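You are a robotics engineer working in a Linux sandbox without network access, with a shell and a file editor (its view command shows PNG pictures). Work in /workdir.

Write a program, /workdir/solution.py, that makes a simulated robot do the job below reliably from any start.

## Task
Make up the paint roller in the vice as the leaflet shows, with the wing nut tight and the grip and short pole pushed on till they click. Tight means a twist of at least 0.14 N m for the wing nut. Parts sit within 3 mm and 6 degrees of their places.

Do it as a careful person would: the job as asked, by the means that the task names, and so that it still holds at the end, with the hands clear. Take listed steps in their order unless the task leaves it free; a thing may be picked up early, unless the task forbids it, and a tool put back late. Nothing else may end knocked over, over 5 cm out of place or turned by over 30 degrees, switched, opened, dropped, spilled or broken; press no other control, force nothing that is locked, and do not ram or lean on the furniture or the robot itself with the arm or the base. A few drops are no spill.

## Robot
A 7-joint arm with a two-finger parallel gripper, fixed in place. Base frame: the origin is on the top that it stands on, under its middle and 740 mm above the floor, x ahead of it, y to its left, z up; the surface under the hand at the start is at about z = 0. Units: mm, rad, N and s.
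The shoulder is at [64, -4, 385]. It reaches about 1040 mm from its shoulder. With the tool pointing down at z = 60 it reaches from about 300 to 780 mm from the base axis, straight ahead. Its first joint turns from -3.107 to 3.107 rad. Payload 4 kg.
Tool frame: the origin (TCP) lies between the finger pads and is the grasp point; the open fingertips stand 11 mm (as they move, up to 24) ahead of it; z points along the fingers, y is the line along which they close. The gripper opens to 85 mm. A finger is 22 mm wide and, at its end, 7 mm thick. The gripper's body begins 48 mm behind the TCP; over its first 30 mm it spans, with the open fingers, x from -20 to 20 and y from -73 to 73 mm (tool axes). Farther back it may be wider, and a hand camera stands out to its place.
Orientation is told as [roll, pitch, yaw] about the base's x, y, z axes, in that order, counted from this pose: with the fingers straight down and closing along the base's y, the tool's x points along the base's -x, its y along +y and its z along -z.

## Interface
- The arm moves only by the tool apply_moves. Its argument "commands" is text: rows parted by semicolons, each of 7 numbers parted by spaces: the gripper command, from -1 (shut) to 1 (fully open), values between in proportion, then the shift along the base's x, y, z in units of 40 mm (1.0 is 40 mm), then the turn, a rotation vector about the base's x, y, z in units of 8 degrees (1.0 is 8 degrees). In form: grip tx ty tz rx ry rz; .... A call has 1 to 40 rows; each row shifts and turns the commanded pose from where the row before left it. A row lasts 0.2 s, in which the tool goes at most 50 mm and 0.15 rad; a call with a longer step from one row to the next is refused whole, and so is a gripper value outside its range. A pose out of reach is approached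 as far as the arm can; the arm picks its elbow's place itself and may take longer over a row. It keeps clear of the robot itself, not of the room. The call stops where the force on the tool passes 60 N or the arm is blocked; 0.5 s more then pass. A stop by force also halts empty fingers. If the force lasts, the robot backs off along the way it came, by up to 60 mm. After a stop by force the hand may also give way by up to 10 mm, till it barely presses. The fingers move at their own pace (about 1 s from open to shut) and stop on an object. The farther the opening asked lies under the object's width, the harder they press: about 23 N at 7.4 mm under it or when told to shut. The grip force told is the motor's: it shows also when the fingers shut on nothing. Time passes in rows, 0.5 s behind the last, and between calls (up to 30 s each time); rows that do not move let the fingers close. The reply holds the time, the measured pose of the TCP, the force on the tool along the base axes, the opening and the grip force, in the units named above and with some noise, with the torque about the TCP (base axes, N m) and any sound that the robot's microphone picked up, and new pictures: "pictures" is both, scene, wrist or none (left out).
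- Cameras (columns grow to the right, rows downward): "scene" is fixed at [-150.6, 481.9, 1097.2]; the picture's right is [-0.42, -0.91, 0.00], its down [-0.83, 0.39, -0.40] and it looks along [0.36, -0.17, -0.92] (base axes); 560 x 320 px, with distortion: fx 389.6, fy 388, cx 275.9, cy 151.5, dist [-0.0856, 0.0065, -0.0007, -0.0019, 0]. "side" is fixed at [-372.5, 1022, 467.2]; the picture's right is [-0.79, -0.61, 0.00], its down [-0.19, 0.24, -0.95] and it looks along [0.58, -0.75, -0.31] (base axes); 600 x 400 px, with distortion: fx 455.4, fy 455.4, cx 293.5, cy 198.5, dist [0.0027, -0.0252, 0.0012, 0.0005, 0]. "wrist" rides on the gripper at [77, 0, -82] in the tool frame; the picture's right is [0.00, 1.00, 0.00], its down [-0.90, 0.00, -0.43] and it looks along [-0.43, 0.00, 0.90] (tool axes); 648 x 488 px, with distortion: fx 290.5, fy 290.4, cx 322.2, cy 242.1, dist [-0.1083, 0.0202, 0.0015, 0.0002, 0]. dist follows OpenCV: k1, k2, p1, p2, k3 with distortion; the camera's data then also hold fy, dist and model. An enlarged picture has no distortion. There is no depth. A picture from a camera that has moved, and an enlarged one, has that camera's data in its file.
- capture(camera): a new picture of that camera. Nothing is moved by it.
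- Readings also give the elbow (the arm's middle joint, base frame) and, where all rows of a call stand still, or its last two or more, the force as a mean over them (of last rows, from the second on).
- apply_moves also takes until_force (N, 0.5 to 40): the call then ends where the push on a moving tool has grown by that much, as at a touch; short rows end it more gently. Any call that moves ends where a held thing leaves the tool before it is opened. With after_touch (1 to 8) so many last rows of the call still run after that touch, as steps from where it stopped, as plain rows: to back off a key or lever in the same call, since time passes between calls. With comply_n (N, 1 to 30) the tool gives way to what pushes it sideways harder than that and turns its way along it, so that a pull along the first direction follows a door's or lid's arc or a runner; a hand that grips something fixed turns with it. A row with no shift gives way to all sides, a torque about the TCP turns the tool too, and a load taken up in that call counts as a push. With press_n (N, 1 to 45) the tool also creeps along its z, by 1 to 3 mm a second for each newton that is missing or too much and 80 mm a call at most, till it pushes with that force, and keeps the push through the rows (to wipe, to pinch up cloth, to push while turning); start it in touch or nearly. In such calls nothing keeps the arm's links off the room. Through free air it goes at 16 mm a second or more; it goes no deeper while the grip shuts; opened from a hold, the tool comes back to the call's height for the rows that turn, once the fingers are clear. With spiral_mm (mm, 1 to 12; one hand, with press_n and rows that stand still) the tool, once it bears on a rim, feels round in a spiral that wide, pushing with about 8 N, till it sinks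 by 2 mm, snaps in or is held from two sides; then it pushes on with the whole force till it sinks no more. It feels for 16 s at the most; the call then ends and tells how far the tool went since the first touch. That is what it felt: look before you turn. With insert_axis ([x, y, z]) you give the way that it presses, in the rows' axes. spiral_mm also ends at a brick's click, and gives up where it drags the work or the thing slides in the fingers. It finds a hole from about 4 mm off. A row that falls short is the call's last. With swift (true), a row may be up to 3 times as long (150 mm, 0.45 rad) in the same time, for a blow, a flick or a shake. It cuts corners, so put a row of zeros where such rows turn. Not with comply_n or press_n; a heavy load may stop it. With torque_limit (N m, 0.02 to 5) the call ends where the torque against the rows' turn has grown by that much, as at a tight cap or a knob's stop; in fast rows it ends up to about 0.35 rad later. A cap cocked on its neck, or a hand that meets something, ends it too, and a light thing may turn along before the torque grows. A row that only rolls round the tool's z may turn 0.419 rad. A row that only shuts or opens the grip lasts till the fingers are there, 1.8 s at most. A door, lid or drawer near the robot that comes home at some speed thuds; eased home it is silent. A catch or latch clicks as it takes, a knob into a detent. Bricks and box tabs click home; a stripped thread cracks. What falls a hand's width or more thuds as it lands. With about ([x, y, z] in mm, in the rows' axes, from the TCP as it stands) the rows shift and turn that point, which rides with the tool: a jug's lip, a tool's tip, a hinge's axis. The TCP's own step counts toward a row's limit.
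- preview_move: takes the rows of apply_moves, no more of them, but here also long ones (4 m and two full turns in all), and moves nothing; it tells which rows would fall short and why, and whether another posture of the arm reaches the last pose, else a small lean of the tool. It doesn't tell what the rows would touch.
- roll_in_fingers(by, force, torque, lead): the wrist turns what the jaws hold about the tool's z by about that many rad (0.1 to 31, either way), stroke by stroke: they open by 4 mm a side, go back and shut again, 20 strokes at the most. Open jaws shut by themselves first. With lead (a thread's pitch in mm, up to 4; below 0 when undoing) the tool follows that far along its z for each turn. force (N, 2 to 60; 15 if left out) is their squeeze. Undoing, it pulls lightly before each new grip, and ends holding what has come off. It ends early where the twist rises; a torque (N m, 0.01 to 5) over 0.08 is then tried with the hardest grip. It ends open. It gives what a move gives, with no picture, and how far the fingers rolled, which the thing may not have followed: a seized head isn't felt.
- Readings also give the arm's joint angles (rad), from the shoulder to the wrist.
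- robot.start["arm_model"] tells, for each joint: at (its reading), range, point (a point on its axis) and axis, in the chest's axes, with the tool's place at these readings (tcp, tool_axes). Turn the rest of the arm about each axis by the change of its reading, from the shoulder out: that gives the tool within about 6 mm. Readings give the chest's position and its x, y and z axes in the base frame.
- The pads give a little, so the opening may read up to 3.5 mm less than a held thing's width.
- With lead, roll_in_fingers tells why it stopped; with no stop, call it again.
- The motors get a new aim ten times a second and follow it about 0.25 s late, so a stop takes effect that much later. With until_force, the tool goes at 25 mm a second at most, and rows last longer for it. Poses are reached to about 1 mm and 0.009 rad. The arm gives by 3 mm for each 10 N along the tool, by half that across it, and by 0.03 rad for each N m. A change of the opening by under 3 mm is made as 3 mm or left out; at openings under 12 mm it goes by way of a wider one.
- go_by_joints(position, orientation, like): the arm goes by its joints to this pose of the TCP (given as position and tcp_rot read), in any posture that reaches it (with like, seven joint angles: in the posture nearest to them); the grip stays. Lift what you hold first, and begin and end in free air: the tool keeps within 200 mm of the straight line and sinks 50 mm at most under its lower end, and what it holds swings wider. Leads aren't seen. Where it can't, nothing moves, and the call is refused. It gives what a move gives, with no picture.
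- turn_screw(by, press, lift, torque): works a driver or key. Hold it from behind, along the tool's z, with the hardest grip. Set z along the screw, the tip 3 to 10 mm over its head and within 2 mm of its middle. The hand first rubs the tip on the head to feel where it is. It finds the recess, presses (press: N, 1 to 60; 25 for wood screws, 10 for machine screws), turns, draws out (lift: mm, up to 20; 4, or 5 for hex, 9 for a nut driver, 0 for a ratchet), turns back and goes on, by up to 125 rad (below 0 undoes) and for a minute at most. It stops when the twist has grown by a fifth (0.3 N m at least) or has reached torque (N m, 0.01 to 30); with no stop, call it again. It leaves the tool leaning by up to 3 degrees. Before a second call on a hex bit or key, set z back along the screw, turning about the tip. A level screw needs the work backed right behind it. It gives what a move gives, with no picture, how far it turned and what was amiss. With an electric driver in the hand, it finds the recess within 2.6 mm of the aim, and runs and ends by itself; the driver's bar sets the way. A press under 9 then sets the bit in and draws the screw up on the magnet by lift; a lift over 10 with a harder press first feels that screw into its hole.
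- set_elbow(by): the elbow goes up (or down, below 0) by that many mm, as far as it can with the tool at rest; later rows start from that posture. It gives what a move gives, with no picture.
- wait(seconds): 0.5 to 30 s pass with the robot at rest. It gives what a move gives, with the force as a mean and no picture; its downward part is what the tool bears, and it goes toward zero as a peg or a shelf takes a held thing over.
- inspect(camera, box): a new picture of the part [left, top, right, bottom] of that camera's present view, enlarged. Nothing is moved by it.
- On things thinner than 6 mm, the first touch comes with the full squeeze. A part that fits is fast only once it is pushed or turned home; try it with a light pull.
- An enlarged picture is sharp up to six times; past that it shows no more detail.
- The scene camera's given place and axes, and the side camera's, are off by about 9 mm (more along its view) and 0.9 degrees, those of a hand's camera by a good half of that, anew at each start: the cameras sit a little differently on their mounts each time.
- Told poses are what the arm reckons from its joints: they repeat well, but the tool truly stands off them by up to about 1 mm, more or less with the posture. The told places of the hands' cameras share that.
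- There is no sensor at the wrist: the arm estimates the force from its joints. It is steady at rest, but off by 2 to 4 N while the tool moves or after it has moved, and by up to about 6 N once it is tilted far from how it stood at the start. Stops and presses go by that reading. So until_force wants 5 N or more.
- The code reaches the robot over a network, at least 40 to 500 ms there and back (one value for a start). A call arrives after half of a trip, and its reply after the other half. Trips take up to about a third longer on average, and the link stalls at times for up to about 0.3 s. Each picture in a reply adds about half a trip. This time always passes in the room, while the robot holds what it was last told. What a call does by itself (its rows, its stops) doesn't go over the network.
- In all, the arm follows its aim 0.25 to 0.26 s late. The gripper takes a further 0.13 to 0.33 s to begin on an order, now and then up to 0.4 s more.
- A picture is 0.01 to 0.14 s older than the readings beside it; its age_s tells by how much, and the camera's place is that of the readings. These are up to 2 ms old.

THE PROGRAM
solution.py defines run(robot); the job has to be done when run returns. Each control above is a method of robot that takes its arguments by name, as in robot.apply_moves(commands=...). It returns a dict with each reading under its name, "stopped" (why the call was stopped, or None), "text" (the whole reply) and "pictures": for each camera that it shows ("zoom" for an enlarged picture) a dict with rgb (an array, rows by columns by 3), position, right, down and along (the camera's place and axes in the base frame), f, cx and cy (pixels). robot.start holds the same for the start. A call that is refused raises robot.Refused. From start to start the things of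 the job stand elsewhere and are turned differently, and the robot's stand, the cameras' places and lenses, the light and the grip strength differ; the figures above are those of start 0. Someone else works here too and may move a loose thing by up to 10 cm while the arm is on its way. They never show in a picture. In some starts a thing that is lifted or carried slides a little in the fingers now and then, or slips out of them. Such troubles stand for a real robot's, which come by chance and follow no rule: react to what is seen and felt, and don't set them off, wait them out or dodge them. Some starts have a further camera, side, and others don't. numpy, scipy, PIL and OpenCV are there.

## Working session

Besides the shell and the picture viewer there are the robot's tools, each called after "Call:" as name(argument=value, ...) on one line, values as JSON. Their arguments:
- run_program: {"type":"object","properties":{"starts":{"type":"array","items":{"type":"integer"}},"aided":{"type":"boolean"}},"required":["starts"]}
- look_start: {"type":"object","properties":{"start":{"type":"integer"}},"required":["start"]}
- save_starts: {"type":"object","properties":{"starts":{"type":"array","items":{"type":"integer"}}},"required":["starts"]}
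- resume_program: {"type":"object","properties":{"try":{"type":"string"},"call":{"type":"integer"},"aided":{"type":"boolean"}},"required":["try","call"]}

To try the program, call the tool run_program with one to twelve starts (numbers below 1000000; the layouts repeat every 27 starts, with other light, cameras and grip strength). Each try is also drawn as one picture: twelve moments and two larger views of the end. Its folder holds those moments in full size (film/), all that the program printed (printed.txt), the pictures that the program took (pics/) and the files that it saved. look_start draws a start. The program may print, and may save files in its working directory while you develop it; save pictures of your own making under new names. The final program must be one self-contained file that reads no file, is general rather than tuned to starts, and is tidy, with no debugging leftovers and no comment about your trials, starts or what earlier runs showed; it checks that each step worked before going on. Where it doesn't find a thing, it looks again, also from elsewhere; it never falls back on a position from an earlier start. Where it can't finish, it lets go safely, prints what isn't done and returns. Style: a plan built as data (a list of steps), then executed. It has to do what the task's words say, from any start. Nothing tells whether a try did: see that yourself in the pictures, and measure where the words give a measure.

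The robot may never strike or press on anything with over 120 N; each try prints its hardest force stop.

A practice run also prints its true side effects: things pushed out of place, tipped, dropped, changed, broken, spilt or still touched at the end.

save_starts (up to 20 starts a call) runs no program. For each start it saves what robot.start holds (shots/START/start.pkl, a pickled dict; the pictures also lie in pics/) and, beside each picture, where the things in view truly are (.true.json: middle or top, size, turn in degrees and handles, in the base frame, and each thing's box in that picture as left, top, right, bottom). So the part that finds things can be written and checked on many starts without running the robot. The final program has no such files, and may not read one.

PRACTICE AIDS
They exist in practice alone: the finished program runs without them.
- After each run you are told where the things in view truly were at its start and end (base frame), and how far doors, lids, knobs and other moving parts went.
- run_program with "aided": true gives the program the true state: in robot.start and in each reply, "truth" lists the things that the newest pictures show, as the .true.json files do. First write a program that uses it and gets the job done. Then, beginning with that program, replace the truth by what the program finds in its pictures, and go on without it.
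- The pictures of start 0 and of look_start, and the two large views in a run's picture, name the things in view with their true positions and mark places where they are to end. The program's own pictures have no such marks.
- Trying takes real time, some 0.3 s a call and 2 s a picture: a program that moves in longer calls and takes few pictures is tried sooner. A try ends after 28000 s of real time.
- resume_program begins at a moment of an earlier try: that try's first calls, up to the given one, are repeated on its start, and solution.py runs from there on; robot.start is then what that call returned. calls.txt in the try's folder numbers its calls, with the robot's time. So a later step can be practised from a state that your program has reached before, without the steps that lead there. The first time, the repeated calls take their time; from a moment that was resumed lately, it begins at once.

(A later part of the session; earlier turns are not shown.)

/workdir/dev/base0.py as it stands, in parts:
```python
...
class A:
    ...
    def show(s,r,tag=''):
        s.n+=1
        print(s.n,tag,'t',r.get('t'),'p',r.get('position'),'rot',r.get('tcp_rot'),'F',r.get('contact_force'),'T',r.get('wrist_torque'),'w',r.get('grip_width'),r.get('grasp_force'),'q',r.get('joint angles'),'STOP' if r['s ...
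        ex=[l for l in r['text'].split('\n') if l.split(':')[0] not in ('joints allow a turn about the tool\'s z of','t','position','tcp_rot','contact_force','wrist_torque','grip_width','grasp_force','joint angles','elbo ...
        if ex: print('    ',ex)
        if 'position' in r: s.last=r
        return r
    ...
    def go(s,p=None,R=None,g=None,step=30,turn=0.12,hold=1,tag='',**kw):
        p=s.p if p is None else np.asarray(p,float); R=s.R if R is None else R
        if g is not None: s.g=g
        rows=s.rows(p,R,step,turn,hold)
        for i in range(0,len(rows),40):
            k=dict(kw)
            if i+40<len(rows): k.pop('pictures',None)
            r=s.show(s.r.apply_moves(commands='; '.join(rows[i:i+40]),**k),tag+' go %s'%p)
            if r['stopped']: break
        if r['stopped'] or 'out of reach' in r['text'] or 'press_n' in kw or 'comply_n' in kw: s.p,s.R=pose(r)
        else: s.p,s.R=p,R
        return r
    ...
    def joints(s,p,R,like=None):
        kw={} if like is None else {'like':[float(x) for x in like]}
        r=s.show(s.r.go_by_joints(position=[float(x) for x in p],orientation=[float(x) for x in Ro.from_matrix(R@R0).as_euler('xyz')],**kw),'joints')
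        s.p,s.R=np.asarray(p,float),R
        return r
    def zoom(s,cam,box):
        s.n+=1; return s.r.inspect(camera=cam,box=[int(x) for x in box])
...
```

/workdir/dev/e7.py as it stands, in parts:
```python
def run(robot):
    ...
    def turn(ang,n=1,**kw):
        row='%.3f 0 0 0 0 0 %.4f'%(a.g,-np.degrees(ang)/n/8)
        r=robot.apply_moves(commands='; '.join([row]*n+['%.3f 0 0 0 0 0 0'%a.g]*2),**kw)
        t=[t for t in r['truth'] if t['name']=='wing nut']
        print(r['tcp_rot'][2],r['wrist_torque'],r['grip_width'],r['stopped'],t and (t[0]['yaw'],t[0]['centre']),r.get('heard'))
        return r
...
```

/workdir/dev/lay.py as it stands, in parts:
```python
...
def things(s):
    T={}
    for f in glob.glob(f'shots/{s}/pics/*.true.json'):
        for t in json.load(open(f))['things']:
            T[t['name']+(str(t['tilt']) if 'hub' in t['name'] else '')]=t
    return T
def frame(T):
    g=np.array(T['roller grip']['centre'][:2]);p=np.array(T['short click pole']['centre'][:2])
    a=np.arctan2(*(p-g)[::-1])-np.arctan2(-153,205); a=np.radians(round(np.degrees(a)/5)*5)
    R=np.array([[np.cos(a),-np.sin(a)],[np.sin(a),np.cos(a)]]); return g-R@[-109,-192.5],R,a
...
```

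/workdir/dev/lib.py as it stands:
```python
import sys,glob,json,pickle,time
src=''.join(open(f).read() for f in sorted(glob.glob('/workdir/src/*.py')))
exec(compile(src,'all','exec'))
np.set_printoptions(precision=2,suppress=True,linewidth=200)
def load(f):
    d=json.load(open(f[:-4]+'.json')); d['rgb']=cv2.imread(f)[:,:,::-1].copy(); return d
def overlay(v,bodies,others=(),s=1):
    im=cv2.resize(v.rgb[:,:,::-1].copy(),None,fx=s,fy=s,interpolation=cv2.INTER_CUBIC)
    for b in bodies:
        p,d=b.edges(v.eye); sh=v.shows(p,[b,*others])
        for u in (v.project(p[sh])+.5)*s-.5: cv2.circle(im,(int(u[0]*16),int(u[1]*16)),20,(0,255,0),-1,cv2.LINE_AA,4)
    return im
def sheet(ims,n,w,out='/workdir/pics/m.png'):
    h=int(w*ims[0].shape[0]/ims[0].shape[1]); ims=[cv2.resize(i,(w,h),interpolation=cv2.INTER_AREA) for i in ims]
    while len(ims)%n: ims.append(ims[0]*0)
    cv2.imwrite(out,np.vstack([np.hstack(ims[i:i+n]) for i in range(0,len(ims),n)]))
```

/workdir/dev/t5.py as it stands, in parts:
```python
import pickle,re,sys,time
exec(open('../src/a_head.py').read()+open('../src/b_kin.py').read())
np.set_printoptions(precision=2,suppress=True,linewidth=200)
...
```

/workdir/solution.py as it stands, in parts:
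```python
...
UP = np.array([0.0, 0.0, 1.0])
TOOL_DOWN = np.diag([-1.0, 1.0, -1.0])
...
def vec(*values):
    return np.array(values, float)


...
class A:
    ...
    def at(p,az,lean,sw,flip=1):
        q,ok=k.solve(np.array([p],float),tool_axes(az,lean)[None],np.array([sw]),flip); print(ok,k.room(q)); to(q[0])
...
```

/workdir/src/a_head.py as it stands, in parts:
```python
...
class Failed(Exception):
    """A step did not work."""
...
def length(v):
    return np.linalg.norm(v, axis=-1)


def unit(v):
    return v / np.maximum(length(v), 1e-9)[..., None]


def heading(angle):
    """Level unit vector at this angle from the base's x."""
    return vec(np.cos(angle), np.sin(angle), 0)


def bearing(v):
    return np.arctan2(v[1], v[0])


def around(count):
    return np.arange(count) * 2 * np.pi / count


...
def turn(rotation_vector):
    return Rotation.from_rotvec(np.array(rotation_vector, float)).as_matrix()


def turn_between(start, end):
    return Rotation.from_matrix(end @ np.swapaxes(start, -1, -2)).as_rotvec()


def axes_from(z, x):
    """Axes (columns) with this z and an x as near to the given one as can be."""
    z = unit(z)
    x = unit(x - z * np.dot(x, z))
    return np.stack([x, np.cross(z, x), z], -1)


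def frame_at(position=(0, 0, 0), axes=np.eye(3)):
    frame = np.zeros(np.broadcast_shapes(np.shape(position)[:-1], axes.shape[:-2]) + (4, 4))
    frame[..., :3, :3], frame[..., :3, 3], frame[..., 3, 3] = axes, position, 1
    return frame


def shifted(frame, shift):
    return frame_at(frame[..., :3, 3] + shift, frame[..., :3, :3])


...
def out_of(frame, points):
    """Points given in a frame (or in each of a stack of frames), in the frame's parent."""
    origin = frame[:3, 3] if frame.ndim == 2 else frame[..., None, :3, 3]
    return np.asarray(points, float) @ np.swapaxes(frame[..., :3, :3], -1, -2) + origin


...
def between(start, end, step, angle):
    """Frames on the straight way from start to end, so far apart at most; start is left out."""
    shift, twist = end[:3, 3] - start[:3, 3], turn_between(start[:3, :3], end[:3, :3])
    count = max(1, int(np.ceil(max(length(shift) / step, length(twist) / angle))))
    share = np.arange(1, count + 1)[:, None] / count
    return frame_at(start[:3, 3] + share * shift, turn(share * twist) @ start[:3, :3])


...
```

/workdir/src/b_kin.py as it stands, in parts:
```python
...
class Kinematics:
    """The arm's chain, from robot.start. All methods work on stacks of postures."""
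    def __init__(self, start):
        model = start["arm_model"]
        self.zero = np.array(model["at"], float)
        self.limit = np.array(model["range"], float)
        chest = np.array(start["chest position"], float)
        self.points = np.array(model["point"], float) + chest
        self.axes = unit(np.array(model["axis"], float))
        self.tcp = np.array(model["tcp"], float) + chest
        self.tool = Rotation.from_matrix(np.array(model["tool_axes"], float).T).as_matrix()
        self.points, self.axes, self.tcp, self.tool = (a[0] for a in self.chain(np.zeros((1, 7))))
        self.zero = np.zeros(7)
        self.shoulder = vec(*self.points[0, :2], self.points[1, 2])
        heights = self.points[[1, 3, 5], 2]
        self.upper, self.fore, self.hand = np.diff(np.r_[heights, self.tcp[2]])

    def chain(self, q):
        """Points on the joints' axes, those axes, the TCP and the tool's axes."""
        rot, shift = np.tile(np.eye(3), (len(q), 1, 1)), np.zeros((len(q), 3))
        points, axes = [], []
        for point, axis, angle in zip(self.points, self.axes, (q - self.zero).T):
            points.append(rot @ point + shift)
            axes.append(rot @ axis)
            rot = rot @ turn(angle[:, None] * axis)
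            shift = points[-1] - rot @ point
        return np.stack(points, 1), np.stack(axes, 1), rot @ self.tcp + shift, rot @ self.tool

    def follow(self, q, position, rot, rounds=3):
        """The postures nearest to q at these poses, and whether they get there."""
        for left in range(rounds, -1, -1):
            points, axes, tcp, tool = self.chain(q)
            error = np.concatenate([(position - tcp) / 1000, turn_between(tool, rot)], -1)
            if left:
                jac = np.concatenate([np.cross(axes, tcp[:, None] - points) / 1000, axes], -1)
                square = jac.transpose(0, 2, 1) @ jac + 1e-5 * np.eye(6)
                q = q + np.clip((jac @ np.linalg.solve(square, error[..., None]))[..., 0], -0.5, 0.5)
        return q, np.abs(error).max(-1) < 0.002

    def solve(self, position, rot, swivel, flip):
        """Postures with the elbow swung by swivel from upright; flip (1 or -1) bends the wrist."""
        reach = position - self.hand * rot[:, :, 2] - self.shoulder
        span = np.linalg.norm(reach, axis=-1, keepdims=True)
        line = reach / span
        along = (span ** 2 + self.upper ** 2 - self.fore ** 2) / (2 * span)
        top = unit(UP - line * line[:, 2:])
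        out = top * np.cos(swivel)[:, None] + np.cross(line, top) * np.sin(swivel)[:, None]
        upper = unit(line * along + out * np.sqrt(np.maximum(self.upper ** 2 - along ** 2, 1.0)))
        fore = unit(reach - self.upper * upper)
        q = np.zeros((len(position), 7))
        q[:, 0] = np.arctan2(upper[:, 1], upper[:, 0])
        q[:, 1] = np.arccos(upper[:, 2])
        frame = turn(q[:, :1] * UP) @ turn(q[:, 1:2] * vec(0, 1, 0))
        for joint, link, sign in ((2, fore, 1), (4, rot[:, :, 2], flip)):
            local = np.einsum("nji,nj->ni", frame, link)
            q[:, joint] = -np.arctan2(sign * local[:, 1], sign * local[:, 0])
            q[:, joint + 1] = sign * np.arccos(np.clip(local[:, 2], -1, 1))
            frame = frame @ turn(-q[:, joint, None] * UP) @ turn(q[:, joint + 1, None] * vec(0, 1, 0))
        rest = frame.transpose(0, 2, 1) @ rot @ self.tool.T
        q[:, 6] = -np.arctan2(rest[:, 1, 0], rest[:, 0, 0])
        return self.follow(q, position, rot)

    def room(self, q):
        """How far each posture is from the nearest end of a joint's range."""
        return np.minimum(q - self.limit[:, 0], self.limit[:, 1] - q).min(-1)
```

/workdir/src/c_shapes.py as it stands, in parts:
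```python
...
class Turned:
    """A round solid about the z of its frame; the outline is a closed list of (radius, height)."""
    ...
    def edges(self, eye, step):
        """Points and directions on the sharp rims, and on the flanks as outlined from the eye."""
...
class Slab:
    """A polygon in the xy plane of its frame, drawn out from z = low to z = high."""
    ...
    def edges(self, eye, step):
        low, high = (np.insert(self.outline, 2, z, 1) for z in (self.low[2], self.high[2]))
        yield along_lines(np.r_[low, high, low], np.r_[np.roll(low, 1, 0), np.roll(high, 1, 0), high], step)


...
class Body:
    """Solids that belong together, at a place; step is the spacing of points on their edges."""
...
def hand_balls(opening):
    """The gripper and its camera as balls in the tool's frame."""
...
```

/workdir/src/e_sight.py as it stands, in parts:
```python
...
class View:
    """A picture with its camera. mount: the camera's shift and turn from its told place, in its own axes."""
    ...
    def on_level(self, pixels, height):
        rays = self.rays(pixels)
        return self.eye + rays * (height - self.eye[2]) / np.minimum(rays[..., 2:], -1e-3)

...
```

View /workdir/pics/m2.png

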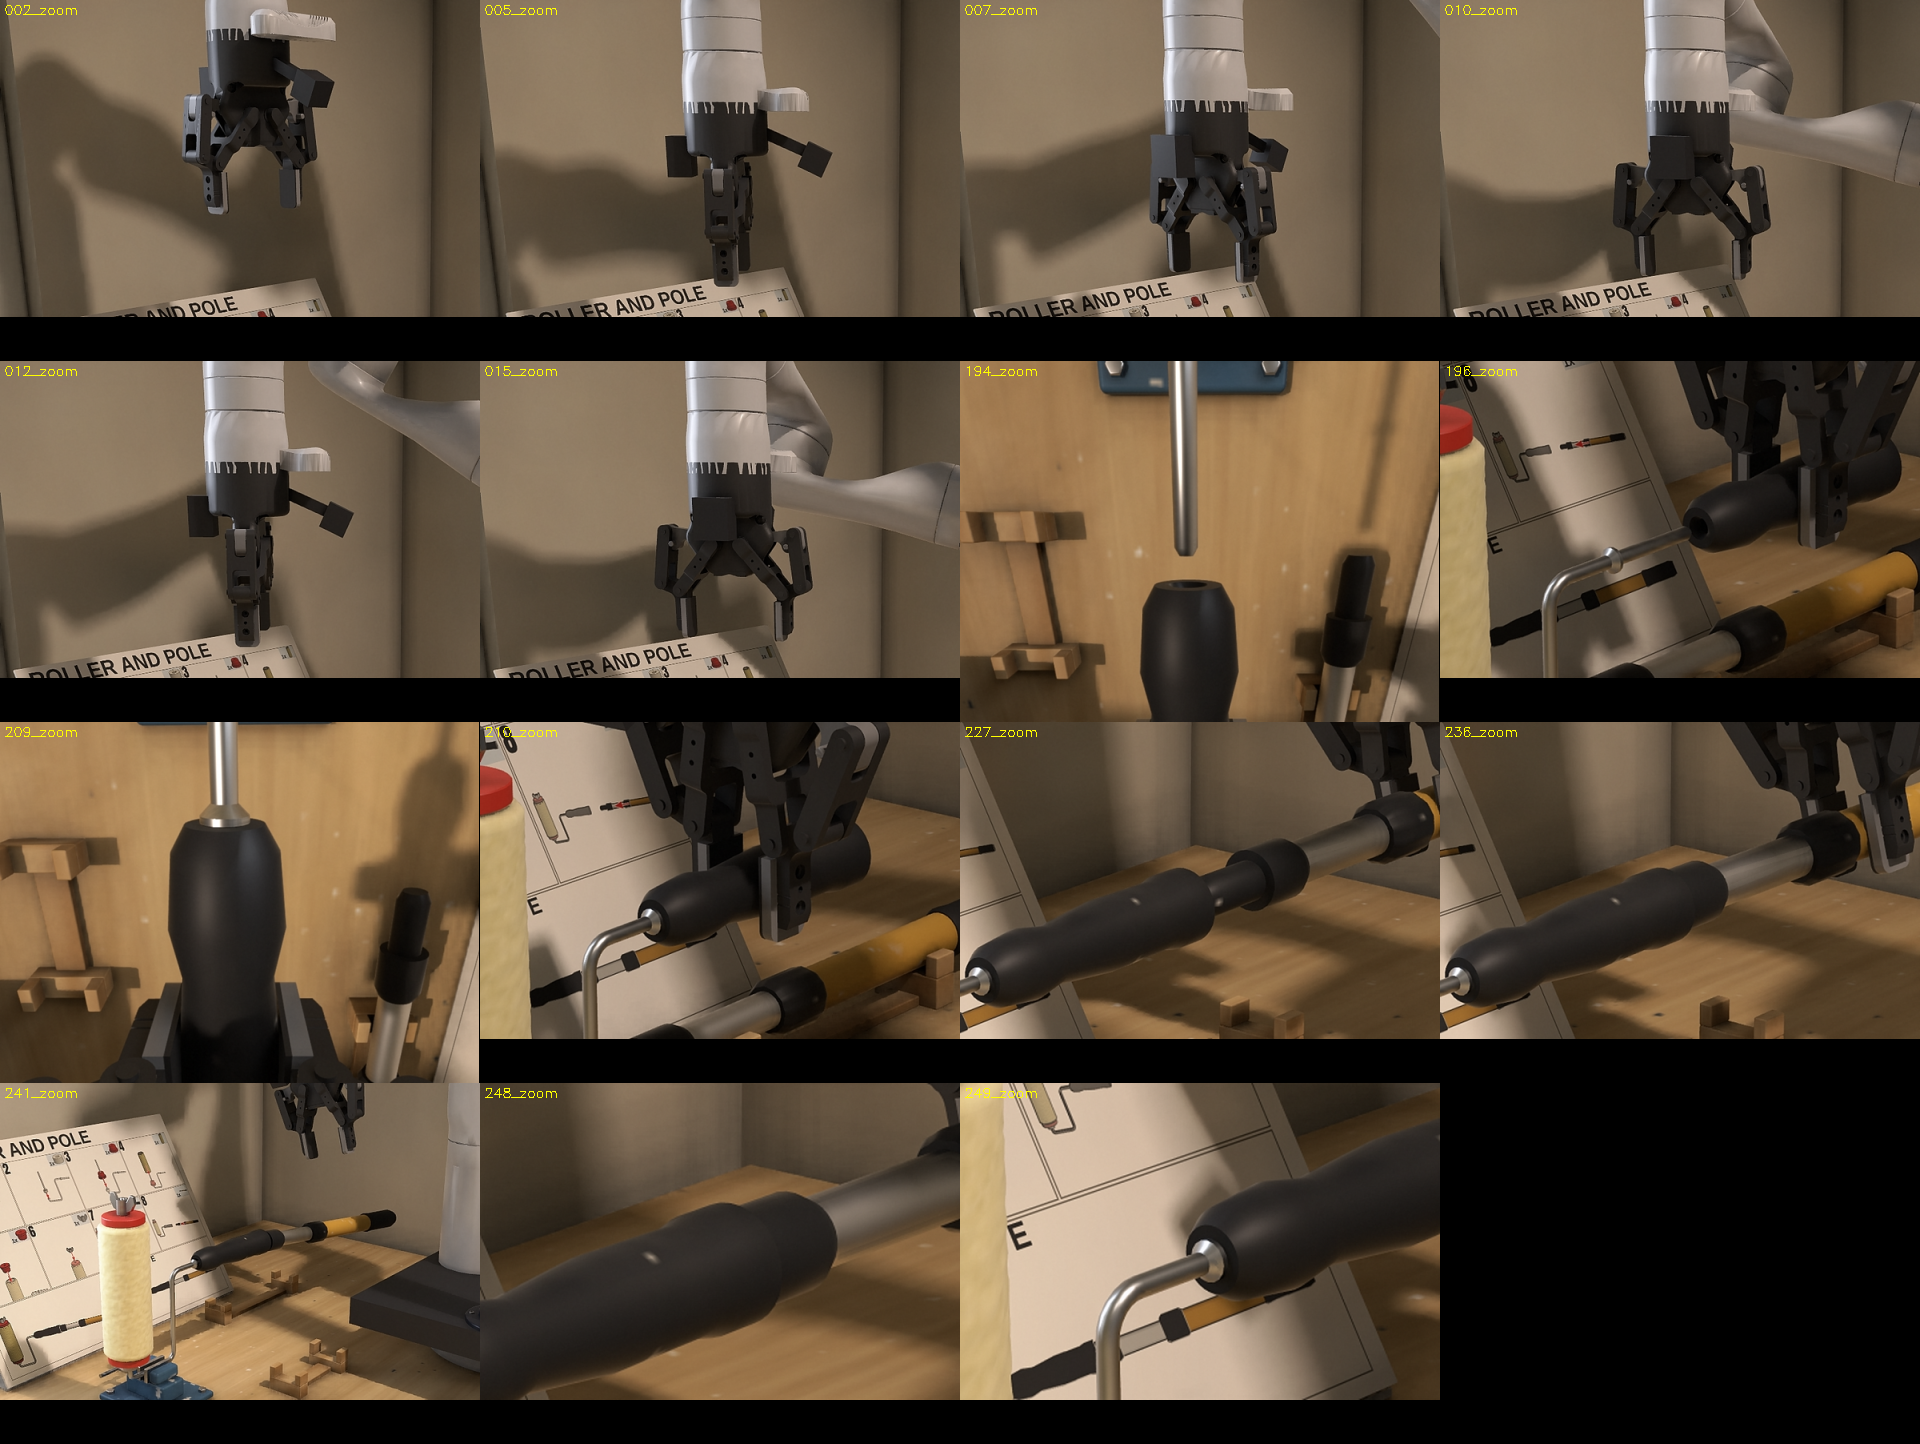

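```bash
cd /workdir; cat > src/d_things.py <<'E'


# ---------------------------------------------------------------- the things of the job
# The bench's frame stands on the top under the axle; the shank points along its -y.

AXLE_TIP, SHANK_TIP, SHANK_HEIGHT = 249.0, 154.0, 148.0
ALONG_SHANK = axes_from(-Y, X)
AXLE = Turned([(0, 45), (3, 45), (3, 53), (6, 53), (6, 55), (3, 55), (3, AXLE_TIP - 3), (2, AXLE_TIP), (0, AXLE_TIP)])
SHANK = Turned([(0, 80), (3, 80), (3, 104), (6, 107), (6, 109), (3, 109), (3, SHANK_TIP - 3), (2, SHANK_TIP),
                (0, SHANK_TIP)], frame_at((0, 0, SHANK_HEIGHT), ALONG_SHANK))
WIRE = Body((AXLE, SHANK, rod((0, -70, 47), (0, -70, 141), 3), rod((0, -62, 39), (0, -8, 39), 3)), 3.0)
VICE = Body((box((-49, 49), (-85, 4), (0, 7.5)), box((3, 9), (-59, -19), (38, 48)), box((-9, -3), (-59, -19), (38, 48)),
             box((-27, 27), (-57, -22), (8, 44)), rod((60, -67, 22), (60, -13, 22), 2),
             rod((27, -40, 22), (62, -40, 22), 3.5)), 5.0)

HUB = [(3.5, 1.5), (5, 0), (23, 0), (23, 8), (18.25, 8), (18.25, 22), (16.5, 28), (5, 28), (3.5, 26.5)]
WING = [(7, 2.3), (12.5, 4.7), (18, 13.2), (16.5, 20.9), (12.3, 22), (7, 14)]
WING_PLANE = frame_at(axes=axes_from(-Y, X))
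SPACER = Body((Turned([(3.5, 1), (4.5, 0), (10, 0), (10, 10), (4.5, 10), (3.5, 9)]),), 1.5)
LOWER_HUB = Body((Turned(HUB),), 3.0)
UPPER_HUB = Body((Turned([(radius, 28 - height) for radius, height in HUB]),), 3.0)
SLEEVE = Body((Turned([(19, 0), (26.5, 0), (26.5, 150), (19, 150)]),), 5.0)
NUT = Body((Turned([(3, 0), (7, 0), (7, 15), (3, 15)]), Slab(WING, -1.5, 1.5, WING_PLANE),
            Slab([(-out, height) for out, height in WING], -1.5, 1.5, WING_PLANE)), 1.2)
GRIP = Body((Turned([(4, 0), (8.5, 0), (11.5, 6), (13.5, 22), (11.6, 38), (14.2, 62), (14.6, 95), (15.7, 108),
                     (15.7, 122), (14.5, 125), (9, 125), (9, 92), (4, 92)]),), 3.0)
POLE = Body((Turned([(0, 0), (6.5, 0), (8.7, 5), (8.7, 34), (13.2, 34), (13.2, 58), (11, 64), (9.8, 64), (9.8, 129),
                     (12.5, 129), (14, 133), (14, 158), (12.3, 163), (12.3, 282), (13.5, 282), (13.5, 350),
                     (10, 360), (0, 360)]),), 4.0)
E
cat > dev/t7.py <<'E'
exec(open('dev/lib.py').read())
fix=np.load('dev/fix0.npy')
V={int(f.split('/')[-1][:3]):View(load(f),fix) for f in glob.glob('runs/004_start0/pics/*zoom.png')+glob.glob('runs/013_start0/pics/*zoom.png')}
ims=[]
def t(body,F,ks,loose=(5,5,0,0,0,.1),axes=np.eye(3)):
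    t0=time.time(); b,s=fit(body.at(F),[V[k] for k in ks],loose,(4,2,1,.7,.7),axes=axes); print(b.frame[:3,3],b.frame[:3,2],round(s,2),round(time.time()-t0,2))
    ims.extend(overlay(V[k],[b]) for k in ks)
t(SPACER,frame_at((140,375,0)),[40]); t(LOWER_HUB,frame_at((117,487,0)),[42]); t(UPPER_HUB,frame_at((146,638,0)),[45])
t(SLEEVE,frame_at((263,502,0)),[12])
d=heading(np.radians(-168-90)); t(NUT,frame_at(vec(358,379,7)-11*d,axes_from(d,np.cross(UP,d))),[26])
t(GRIP,frame_at((151,320.5,30),ALONG_SHANK),[36]); t(POLE,frame_at((356,285,30),ALONG_SHANK),[30,32])
t(GRIP,frame_at((260,288.5,148),ALONG_SHANK),[194],(3,3,3,0.02,0,0.02))
sheet(ims,3,648)
E
python3 dev/t7.py
```

```text
[139.52 374.77   0.  ] [0. 0. 1.] 0.8 0.01
[116.77 487.2    0.  ] [0. 0. 1.] 0.72 0.01
[146.12 638.74   0.  ] [0. 0. 1.] 0.6 0.01
[261.77 499.39   0.  ] [0. 0. 1.] 0.32 0.01
[359.8  368.98   7.  ] [-0.19  0.98  0.  ] 0.53 0.01
[150.21 320.63  30.  ] [ 0. -1.  0.] 0.57 0.01
[355.96 284.15  30.  ] [-0. -1.  0.] 0.56 0.03
[260.53 288.58 152.19] [-0. -1. -0.] 0.74 0.01
```

View /workdir/pics/m.png

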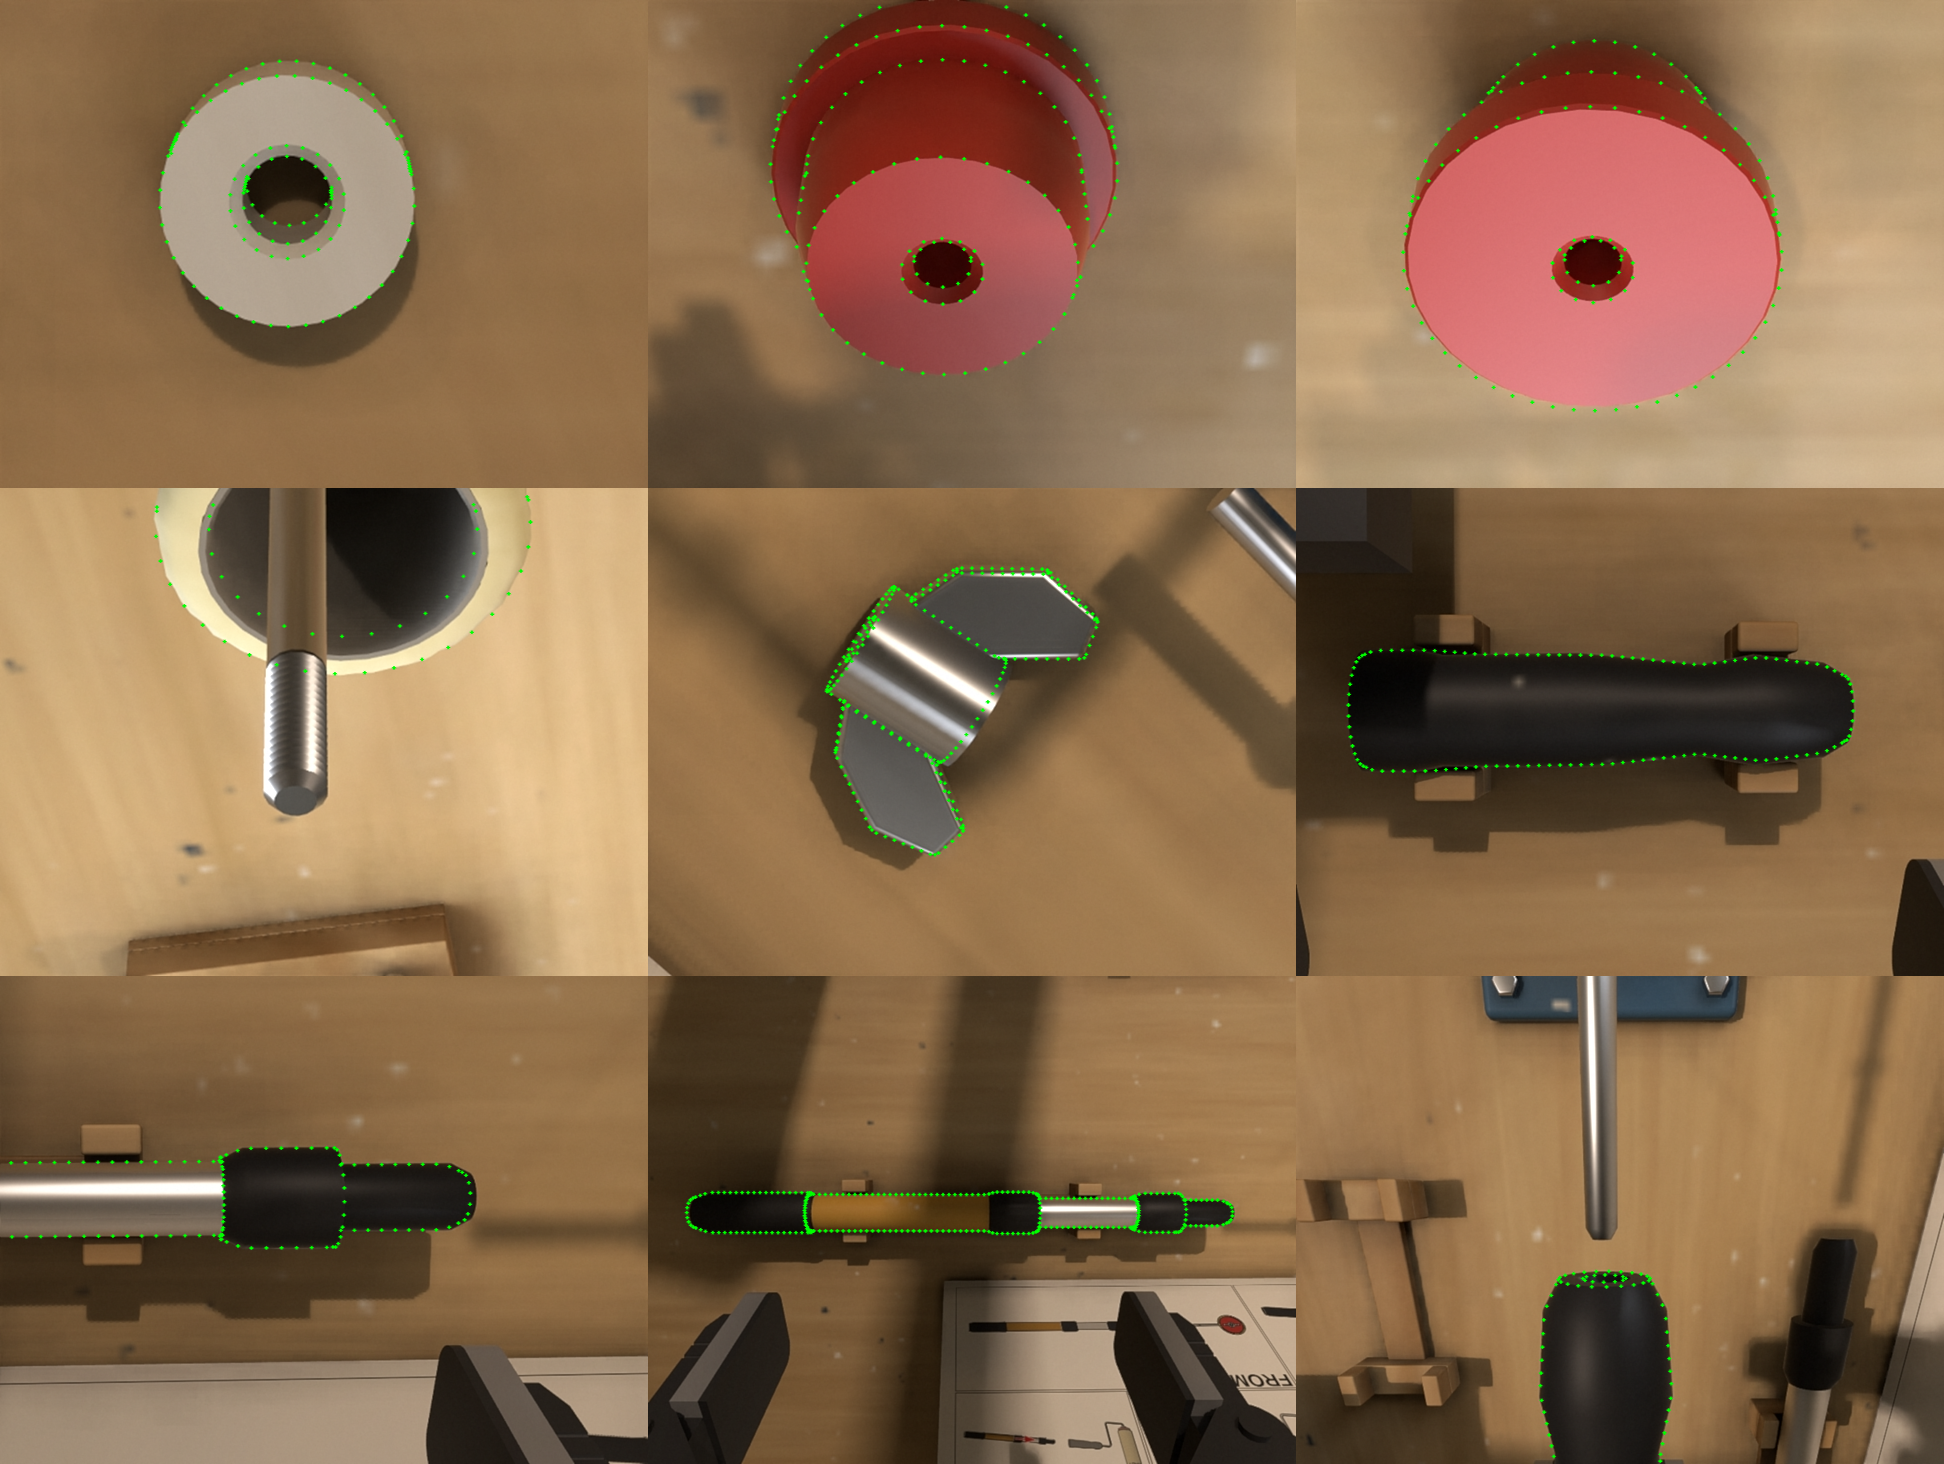

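```bash
cd /workdir; python3 - <<'E'
s=open('src/b_kin.py').read()
s=s.replace('''        """Points on the joints' axes, those axes, the TCP and the tool's axes."""''','''        """Points on the joints' axes, those axes, and the tool's frame."""''')
s=s.replace('''        self.points, self.axes, self.tcp, self.tool = (a[0] for a in self.chain(np.zeros((1, 7))))
''','''        self.points, self.axes, self.tool = (a[0] for a in self.chain(np.zeros((1, 7))))
''')
s=s.replace('''        self.tcp = np.array(model["tcp"], float) + chest
        self.tool = Rotation.from_matrix(np.array(model["tool_axes"], float).T).as_matrix()
''','''        self.tool = frame_at(model["tcp"] + chest, Rotation.from_matrix(np.transpose(model["tool_axes"])).as_matrix())
''')
s=s.replace('''        heights = self.points[[1, 3, 5], 2]
        self.upper, self.fore, self.hand = np.diff(np.r_[heights, self.tcp[2]])
''','''        self.upper, self.fore, self.hand = np.diff(np.r_[self.points[[1, 3, 5], 2], self.tool[2, 3]])
''')
s=s.replace("np.stack(axes, 1), rot @ self.tcp + shift, rot @ self.tool","np.stack(axes, 1), frame_at(shift, rot) @ self.tool")
s=s.replace('''    def follow(self, q, position, rot, rounds=3):
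        """The postures nearest to q at these poses, and whether they get there."""
        for left in range(rounds, -1, -1):
            points, axes, tcp, tool = self.chain(q)
            error = np.concatenate([(position - tcp) / 1000, turn_between(tool, rot)], -1)
''','''    def follow(self, q, frame, rounds=3):
        """The postures nearest to q with the tool at this frame, and whether they get there."""
        for left in range(rounds, -1, -1):
            points, axes, tool = self.chain(q)
            tcp = tool[:, :3, 3]
            error = np.c_[(frame[..., :3, 3] - tcp) / 1000, turn_between(tool[:, :3, :3], frame[..., :3, :3])]
''')
i=s.index('    def solve'); j=s.index('    def room')
s=s[:i]+'''    def solve(self, frame, swivel, flip):
        """Postures with the elbow swung by swivel from upright; flip (1 or -1) is the wrist's bend."""
        reach = frame[:3, 3] - self.hand * frame[:3, 2] - self.shoulder
        line, span = unit(reach), length(reach)
        along = (span ** 2 + self.upper ** 2 - self.fore ** 2) / (2 * span)
        out = turn(np.outer(swivel, line)) @ unit(UP - line * line[2])
        upper = unit(line * along + out * np.sqrt(max(self.upper ** 2 - along ** 2, 1.0)))
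        q = np.zeros((len(swivel), 7))
        q[:, 0], q[:, 1] = bearing(upper.T), np.arccos(upper[:, 2])
        rot = turn(q[:, :1] * UP) @ turn(q[:, 1:2] * Y)
        for joint, link, sign in ((2, unit(reach - self.upper * upper), 1), (4, frame[None, :3, 2], flip)):
            local = (link[:, None] @ rot)[:, 0].T
            q[:, joint], q[:, joint + 1] = -bearing(sign * local), sign * np.arccos(np.clip(local[2], -1, 1))
            rot = rot @ turn(-q[:, joint, None] * UP) @ turn(q[:, joint + 1, None] * Y)
        rest = rot.transpose(0, 2, 1) @ frame[:3, :3] @ self.tool[:3, :3].T
        q[:, 6] = -bearing(rest[:, :, 0].T)
        return self.follow(q, frame)

'''+s[j:]
open('src/b_kin.py','w').write(s)
E
cat > src/f_arm.py <<'E'


# ---------------------------------------------------------------- the arm

ROOMY = 25.0
JOINT_WEIGHTS = vec(1.5, 1.5, 1, 1, 0.7, 0.7, 0.4)
COLUMN = Body((rod((60, 0, 0), (60, 0, 440), 58),), frame=np.eye(4))
STAND = Body((box((-118, 120), (-138, 228), (0, 110)), rod((-60, 175, 0), (-50, 180, 860), 50),
              box((-115, 55), (110, 260), (800, 950))), frame=np.eye(4))


def gaps(points, radii, bodies):
    """For each set of balls (n x m x 3, with m radii): the least gap to the bodies, ROOMY at most."""
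    least = np.full(len(points), ROOMY)
    for group in (radii < 12, radii >= 12):
        if group.any():
            chosen = points[:, group]
            for body in bodies:
                distance = body.distance(chosen.reshape(-1, 3), ROOMY + radii[group].max())
                least = np.minimum(least, (distance.reshape(chosen.shape[:2]) - radii[group]).min(1))
    return least


def skin(body):
    """Points all over a body, as balls without size."""
    eyes = out_of(body.frame, [5000 * heading(angle) for angle in around(3)])
    coarse = replace(body, step=9.0)
    return np.insert(np.unique(np.concatenate([coarse.edges(eye)[0] for eye in eyes]).round(1), axis=0), 3, 0, 1)


class Arm:
    """Moves the arm, clear of the bodies in `things` (name: body)."""

    def __init__(self, robot, things):
        self.robot, self.things, self.kinematics = robot, things, Kinematics(robot.start)
        self.reply, self.opening, self.load = robot.start, 85.0, None
        self.aim = self.measured

    @property
    def measured(self):
        return frame_at(self.reply["position"], Rotation.from_euler("xyz", self.reply["tcp_rot"]).as_matrix() @ TOOL_DOWN)

    @property
    def joints(self):
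        return np.array(self.reply["joint angles"], float)

    @property
    def width(self):
        return float(self.reply["grip_width"])

    @property
    def force(self):
        return np.array(self.reply.get("mean force", self.reply["contact_force"]), float)

    def bodies(self, skip=()):
        return [COLUMN, STAND] + [body for name, body in self.things.items() if name not in skip]

    def balls(self):
        """The hand as it is now, with what it holds, in the tool's frame."""
        return np.r_[hand_balls(self.width), skin(self.load)] if self.load else hand_balls(self.width)

    def hand_gap(self, frames, balls, skip=()):
        """The gap left round balls that ride on the tool, at each frame; below 0 where they hit the top."""
        points = out_of(frames, balls[:, :3])
        above = (points[..., 2] - balls[:, 3]).min(1)
        return np.where(above < -0.2, above, gaps(points, balls[:, 3], self.bodies(skip)))

    def link_gap(self, q):
        """The gap left round the links, for each posture."""
        points, _, tool = self.kinematics.chain(q)
        shoulder, elbow, wrist = points[:, 1], points[:, 3], points[:, 5]
        upper = np.linspace(shoulder, elbow, 9, axis=1)[:, 2:]
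        lower = np.concatenate([np.linspace(elbow, wrist, 7, axis=1),
                                np.linspace(wrist, tool[:, :3, 3], 7, axis=1)[:, 1:4]], 1)
        hand = out_of(tool, [(0, 0, -10), (30, 0, -80)])
        folded = length(hand[:, :, None] - upper[:, None]).min((1, 2)) - 135
        return np.min([gaps(upper, np.full(7, 64.0), self.bodies()[1:]), folded, lower[..., 2].min(1) - 60,
                       gaps(lower, np.r_[np.full(7, 58.0), 52, 50, 48], self.bodies())], 0)

    def posture_for(self, way):
        """The best posture in which to begin a way of straight moves, and its cost; None if there is none."""
        swivel = np.tile([0, 0.3, -0.3, 0.6, -0.6, 0.9, -0.9, 1.25, -1.25], 2)
        first, good = self.kinematics.solve(way[0], swivel, np.repeat([1, -1], 9))
        good &= self.kinematics.room(first) > 0.08
        if not good.any():
            return None
        track, cost, good = [first[good]], np.abs(swivel[good]), good[good]
        for start, end in zip(way, way[1:]):
            for frame in between(start, end, 35, 0.2):
                q, reached = self.kinematics.follow(track[-1], frame)
                good &= reached & (np.abs(q - track[-1]).max(1) < 0.45)
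                track.append(q)
        track = np.array(track)
        room = self.kinematics.room(track).min(0)
        gap = self.link_gap(track.reshape(-1, 7)).reshape(len(track), -1).min(0)
        good &= (room > 0.08) & (gap > 0) & (track[..., 3].min(0) > 0.3)
        cost += (0.25 * length((track[0] - self.joints) * JOINT_WEIGHTS) + 4 * np.maximum(0.3 - room, 0)
                 + 1 - gap / ROOMY)
        best = np.argmin(np.where(good, cost, np.inf))
        return (track[0, best], cost[best]) if good[best] else None

    def choose(self, options, slack=1.0):
        """Of options (cost, way, what), the cheapest that the arm can follow: (posture, way, what), or None."""
        best, least = None, np.inf
        for cost, way, what in sorted(options, key=lambda option: option[0]):
            if cost + slack >= least:
                break
            found = self.posture_for(way)
            if found and cost + found[1] < least:
                best, least = (found[0], way, what), cost + found[1]
        return best

    def path_to(self, goal):
        """Postures from here to the goal with free straight joint moves between them."""
        kinematics, balls, ends = self.kinematics, self.balls(), np.array([self.joints, goal])
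        end_tools = kinematics.chain(ends)[2]
        end_gaps = np.minimum(self.hand_gap(end_tools, balls), self.link_gap(ends) + 10)

        def free(q):
            tool = kinematics.chain(q)[2]
            apart = length(tool[:, None, :3, 3] - end_tools[:, :3, 3])
            needed = np.minimum((end_gaps - 3 + 0.15 * apart).min(1), 18)
            lowest = (out_of(tool, balls[:, :3])[..., 2] - balls[:, 3]).min(1)
            return (np.minimum(np.minimum(self.hand_gap(tool, balls), self.link_gap(q) + 10), lowest) > needed)

        rng = np.random.default_rng(0)
        raised = [kinematics.follow(ends, shifted(end_tools, rise * UP - back * end_tools[:, :3, 2]), 8)[0]
                  for rise, back in itertools.product((0, 60, 150, 280), (0, 60, 140))][1:]
        middles = ends[0] + rng.random((120, 1)) * (ends[1] - ends[0])
        middles += rng.normal(size=(120, 7)) * rng.random((120, 1)) * 0.7 - vec(0, 0.3, 0, 0.2, 0, 0, 0)
        nodes = np.concatenate(raised + [middles])
        nodes = np.r_[ends, nodes[(kinematics.room(nodes) > 0.06) & free(nodes)]]
        costs, checked = length((nodes[:, None] - nodes) * JOINT_WEIGHTS) + 0.2, set()
        for _ in range(600):
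            total, before = dijkstra(costs, indices=1, return_predecessors=True)
            if not np.isfinite(total[0]):
                break
            path = [0]
            while path[-1] != 1:
                path.append(before[path[-1]])
            for a, b in set(zip(path, path[1:])) - checked:
                if not free(np.linspace(nodes[a], nodes[b], int(costs[a, b] / 0.035))[1:-1]).all():
                    costs[a, b] = costs[b, a] = np.inf
                    break
                checked.add((a, b))
            else:
                return nodes[path]
        raise Failed("there is no free way for the arm")

    def travel(self, posture, frame):
        """Go through free air to this posture, with the tool at this frame."""
        path = self.path_to(posture)
        for start, end in zip(path, path[1:]):
            for q in np.linspace(start, end, 2 + int(np.abs((end - start) * JOINT_WEIGHTS).max() / 0.7))[1:]:
                self.aim = frame if np.allclose(q, posture) else self.kinematics.chain(q[None])[2][0]
                angles = Rotation.from_matrix(self.aim[:3, :3] @ TOOL_DOWN).as_euler("xyz")
                self.call("go_by_joints", position=self.aim[:3, 3].tolist(), orientation=angles.tolist(), like=q.tolist())
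                self.expect_arrival()

    def call(self, control, **arguments):
        try:
            self.reply = getattr(self.robot, control)(**arguments)
        except self.robot.Refused as refusal:
            self.aim = self.measured
            raise Failed(f"the robot refused a move: {refusal}") from None
        if self.reply["stopped"] or "out of reach" in self.reply["text"] or "press_n" in arguments:
            self.aim = self.measured

    def expect_arrival(self):
        if self.reply["stopped"] or "out of reach" in self.reply["text"]:
            raise Failed(f"a move ended early: {self.reply['stopped'] or 'out of reach'}")

    def rows(self, frames, rest=1, **options):
        """Lead the tool through these frames, one a row, and rest; tells whether nothing stopped it."""
        grip, rows = self.opening / 42.5 - 1, []
        for frame in [*frames, *[frames[-1] if len(frames) else self.aim] * rest]:
            shift, twist = frame[:3, 3] - self.aim[:3, 3], turn_between(self.aim[:3, :3], frame[:3, :3])
            rows.append(" ".join(f"{value:.5f}" for value in (grip, *shift / 40, *np.degrees(twist) / 8)))
            self.aim = frame
        for first in range(0, len(rows), 40):
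            self.call("apply_moves", commands="; ".join(rows[first:first + 40]), **options)
            if self.reply["stopped"] or "out of reach" in self.reply["text"]:
                return False
        return True

    def move(self, frame, step=15.0):
        """Go straight to a frame."""
        self.rows(between(self.aim, frame, step, 0.1))
        self.expect_arrival()

    def feel(self, frame, force, step=4.0):
        """Go straight toward a frame till the push grows by this force; tells whether it got there."""
        return self.rows(between(self.aim, frame, step, 0.05), 2, until_force=force)

    def set_opening(self, opening):
        self.opening = float(np.clip(opening, 0, 85))
        self.rows([])
        self.rows([], 2)
E
cat > dev/t8.py <<'E'
exec(open('dev/lib.py').read())
for s in range(14):
    d=pickle.load(open(f'shots/{s}/start.pkl','rb')); out=[]
    for n,p in d['pictures'].items():
        v=View(p); T=v.tones
        m=((T[...,1]<np.median(T[...,1])-0.35)&(T[...,1]<-0.1)&(T[...,2]<0)).astype(np.uint8); m=cv2.morphologyEx(m,cv2.MORPH_CLOSE,np.ones((7,7)))
        k,l,st,c=cv2.connectedComponentsWithStats(m)
        for i in range(1,k):
            P=v.on_level(c[i],15); area=st[i,4]*(length(P-v.eye)/v.lens[0,0])**2
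            if area>500: out.append((n,P[:2].round().tolist(),int(area),T[l==i].mean(0).round(2).tolist()))
    print(s); [print('   ',o) for o in out]
E
python3 dev/t8.py | cut -c1-150
```

```text
0
    ('scene', [230.0, 426.0], 1425, [4.190000057220459, -0.2199999988079071, -0.11999999731779099])
    ('wrist', [235.0, 423.0], 729, [4.539999961853027, -0.23000000417232513, -0.15000000596046448])
    ('wrist', [280.0, 416.0], 1259, [4.349999904632568, -0.23000000417232513, -0.17000000178813934])
    ('side', [246.0, 424.0], 2510, [4.110000133514404, -0.23999999463558197, -0.17000000178813934])
1
    ('scene', [440.0, 0.0], 3402, [4.269999980926514, -0.1899999976158142, -0.10999999940395355])
    ('wrist', [452.0, -4.0], 2942, [4.230000019073486, -0.25, -0.1599999964237213])
    ('side', [467.0, -13.0], 2780, [4.090000152587891, -0.27000001072883606, -0.18000000715255737])
2
    ('scene', [320.0, 474.0], 957, [4.190000057220459, -0.23000000417232513, -0.10000000149011612])
    ('wrist', [305.0, 454.0], 2278, [4.25, -0.25999999046325684, -0.17000000178813934])
    ('wrist', [347.0, 469.0], 578, [4.329999923706055, -0.25, -0.18000000715255737])
    ('side', [299.0, 474.0], 1902, [4.059999942779541, -0.20999999344348907, -0.14000000059604645])
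3
    ('scene', [297.0, 490.0], 3196, [4.289999961853027, -0.25999999046325684, -0.15000000596046448])
    ('wrist', [330.0, 421.0], 750, [4.309999942779541, -0.27000001072883606, -0.14000000059604645])
    ('wrist', [333.0, 466.0], 1265, [4.119999885559082, -0.25999999046325684, -0.14000000059604645])
    ('side', [309.0, 478.0], 2423, [4.090000152587891, -0.25999999046325684, -0.14000000059604645])
4
    ('wrist', [380.0, 25.0], 5982, [4.380000114440918, -0.25, -0.1599999964237213])
    ('side', [95.0, -2004.0], 10599, [4.360000133514404, -0.5, -0.009999999776482582])
    ('side', [356.0, 50.0], 523, [4.210000038146973, -0.28999999165534973, -0.18000000715255737])
5
    ('scene', [322.0, 359.0], 1099, [4.150000095367432, -0.25999999046325684, -0.18000000715255737])
    ('scene', [272.0, 372.0], 1413, [4.300000190734863, -0.25999999046325684, -0.17000000178813934])
    ('wrist', [276.0, 377.0], 1430, [4.400000095367432, -0.23999999463558197, -0.1599999964237213])
    ('wrist', [328.0, 354.0], 3612, [4.179999828338623, -0.23000000417232513, -0.15000000596046448])
    ('side', [313.0, 394.0], 564, [3.940000057220459, -0.28999999165534973, -0.20000000298023224])
6
    ('scene', [172.0, 458.0], 2233, [4.179999828338623, -0.25999999046325684, -0.18000000715255737])
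    ('wrist', [230.0, 433.0], 735, [4.260000228881836, -0.27000001072883606, -0.1899999976158142])
    ('wrist', [230.0, 482.0], 1727, [4.269999980926514, -0.27000001072883606, -0.18000000715255737])
    ('side', [197.0, 452.0], 1929, [4.039999961853027, -0.23000000417232513, -0.14000000059604645])
7
    ('scene', [310.0, 369.0], 4227, [4.300000190734863, -0.28999999165534973, -0.20000000298023224])
    ('wrist', [323.0, 373.0], 1721, [4.130000114440918, -0.20000000298023224, -0.14000000059604645])
    ('side', [294.0, 370.0], 2656, [4.130000114440918, -0.3100000023841858, -0.2199999988079071])
8
    ('scene', [325.0, 462.0], 2728, [4.420000076293945, -0.20999999344348907, -0.12999999523162842])
    ('wrist', [278.0, 454.0], 3627, [4.340000152587891, -0.23000000417232513, -0.14000000059604645])
    ('side', [308.0, 458.0], 2349, [4.119999885559082, -0.25, -0.15000000596046448])
9
    ('scene', [290.0, 173.0], 2720, [4.349999904632568, -0.14000000059604645, -0.11999999731779099])
    ('wrist', [272.0, 195.0], 587, [4.659999847412109, -0.3199999928474426, -0.25])
    ('wrist', [325.0, 169.0], 2784, [4.420000076293945, -0.30000001192092896, -0.23000000417232513])
    ('side', [297.0, 169.0], 2688, [4.139999866485596, -0.23999999463558197, -0.1599999964237213])
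10
    ('scene', [540.0, 106.0], 3919, [4.260000228881836, -0.20999999344348907, -0.12999999523162842])
    ('wrist', [532.0, 111.0], 3802, [4.130000114440918, -0.23000000417232513, -0.12999999523162842])
    ('wrist', [583.0, 97.0], 565, [4.190000057220459, -0.23000000417232513, -0.14000000059604645])
    ('side', [543.0, 123.0], 2862, [4.239999771118164, -0.25999999046325684, -0.17000000178813934])
11
    ('scene', [351.0, 429.0], 518, [4.119999885559082, -0.23000000417232513, -0.18000000715255737])
    ('scene', [298.0, 453.0], 1101, [4.190000057220459, -0.25999999046325684, -0.18000000715255737])
    ('scene', [-731.0, -187.0], 3407, [3.940000057220459, -0.7599999904632568, -0.03999999910593033])
    ('wrist', [308.0, 411.0], 1054, [4.170000076293945, -0.2199999988079071, -0.10999999940395355])
    ('side', [298.0, 435.0], 2311, [4.199999809265137, -0.27000001072883606, -0.17000000178813934])
12
    ('scene', [271.0, 363.0], 1623, [4.21999979019165, -0.20999999344348907, -0.14000000059604645])
    ('wrist', [251.0, 367.0], 2593, [4.480000019073486, -0.25999999046325684, -0.15000000596046448])
    ('side', [255.0, 362.0], 2899, [4.130000114440918, -0.17000000178813934, -0.10999999940395355])
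13
    ('scene', [320.0, 371.0], 1688, [4.139999866485596, -0.25, -0.14000000059604645])
    ('wrist', [271.0, 380.0], 588, [4.190000057220459, -0.25, -0.17000000178813934])
    ('wrist', [328.0, 355.0], 3661, [3.930000066757202, -0.23999999463558197, -0.1599999964237213])
    ('side', [288.0, 379.0], 2061, [4.010000228881836, -0.25, -0.17000000178813934])
```

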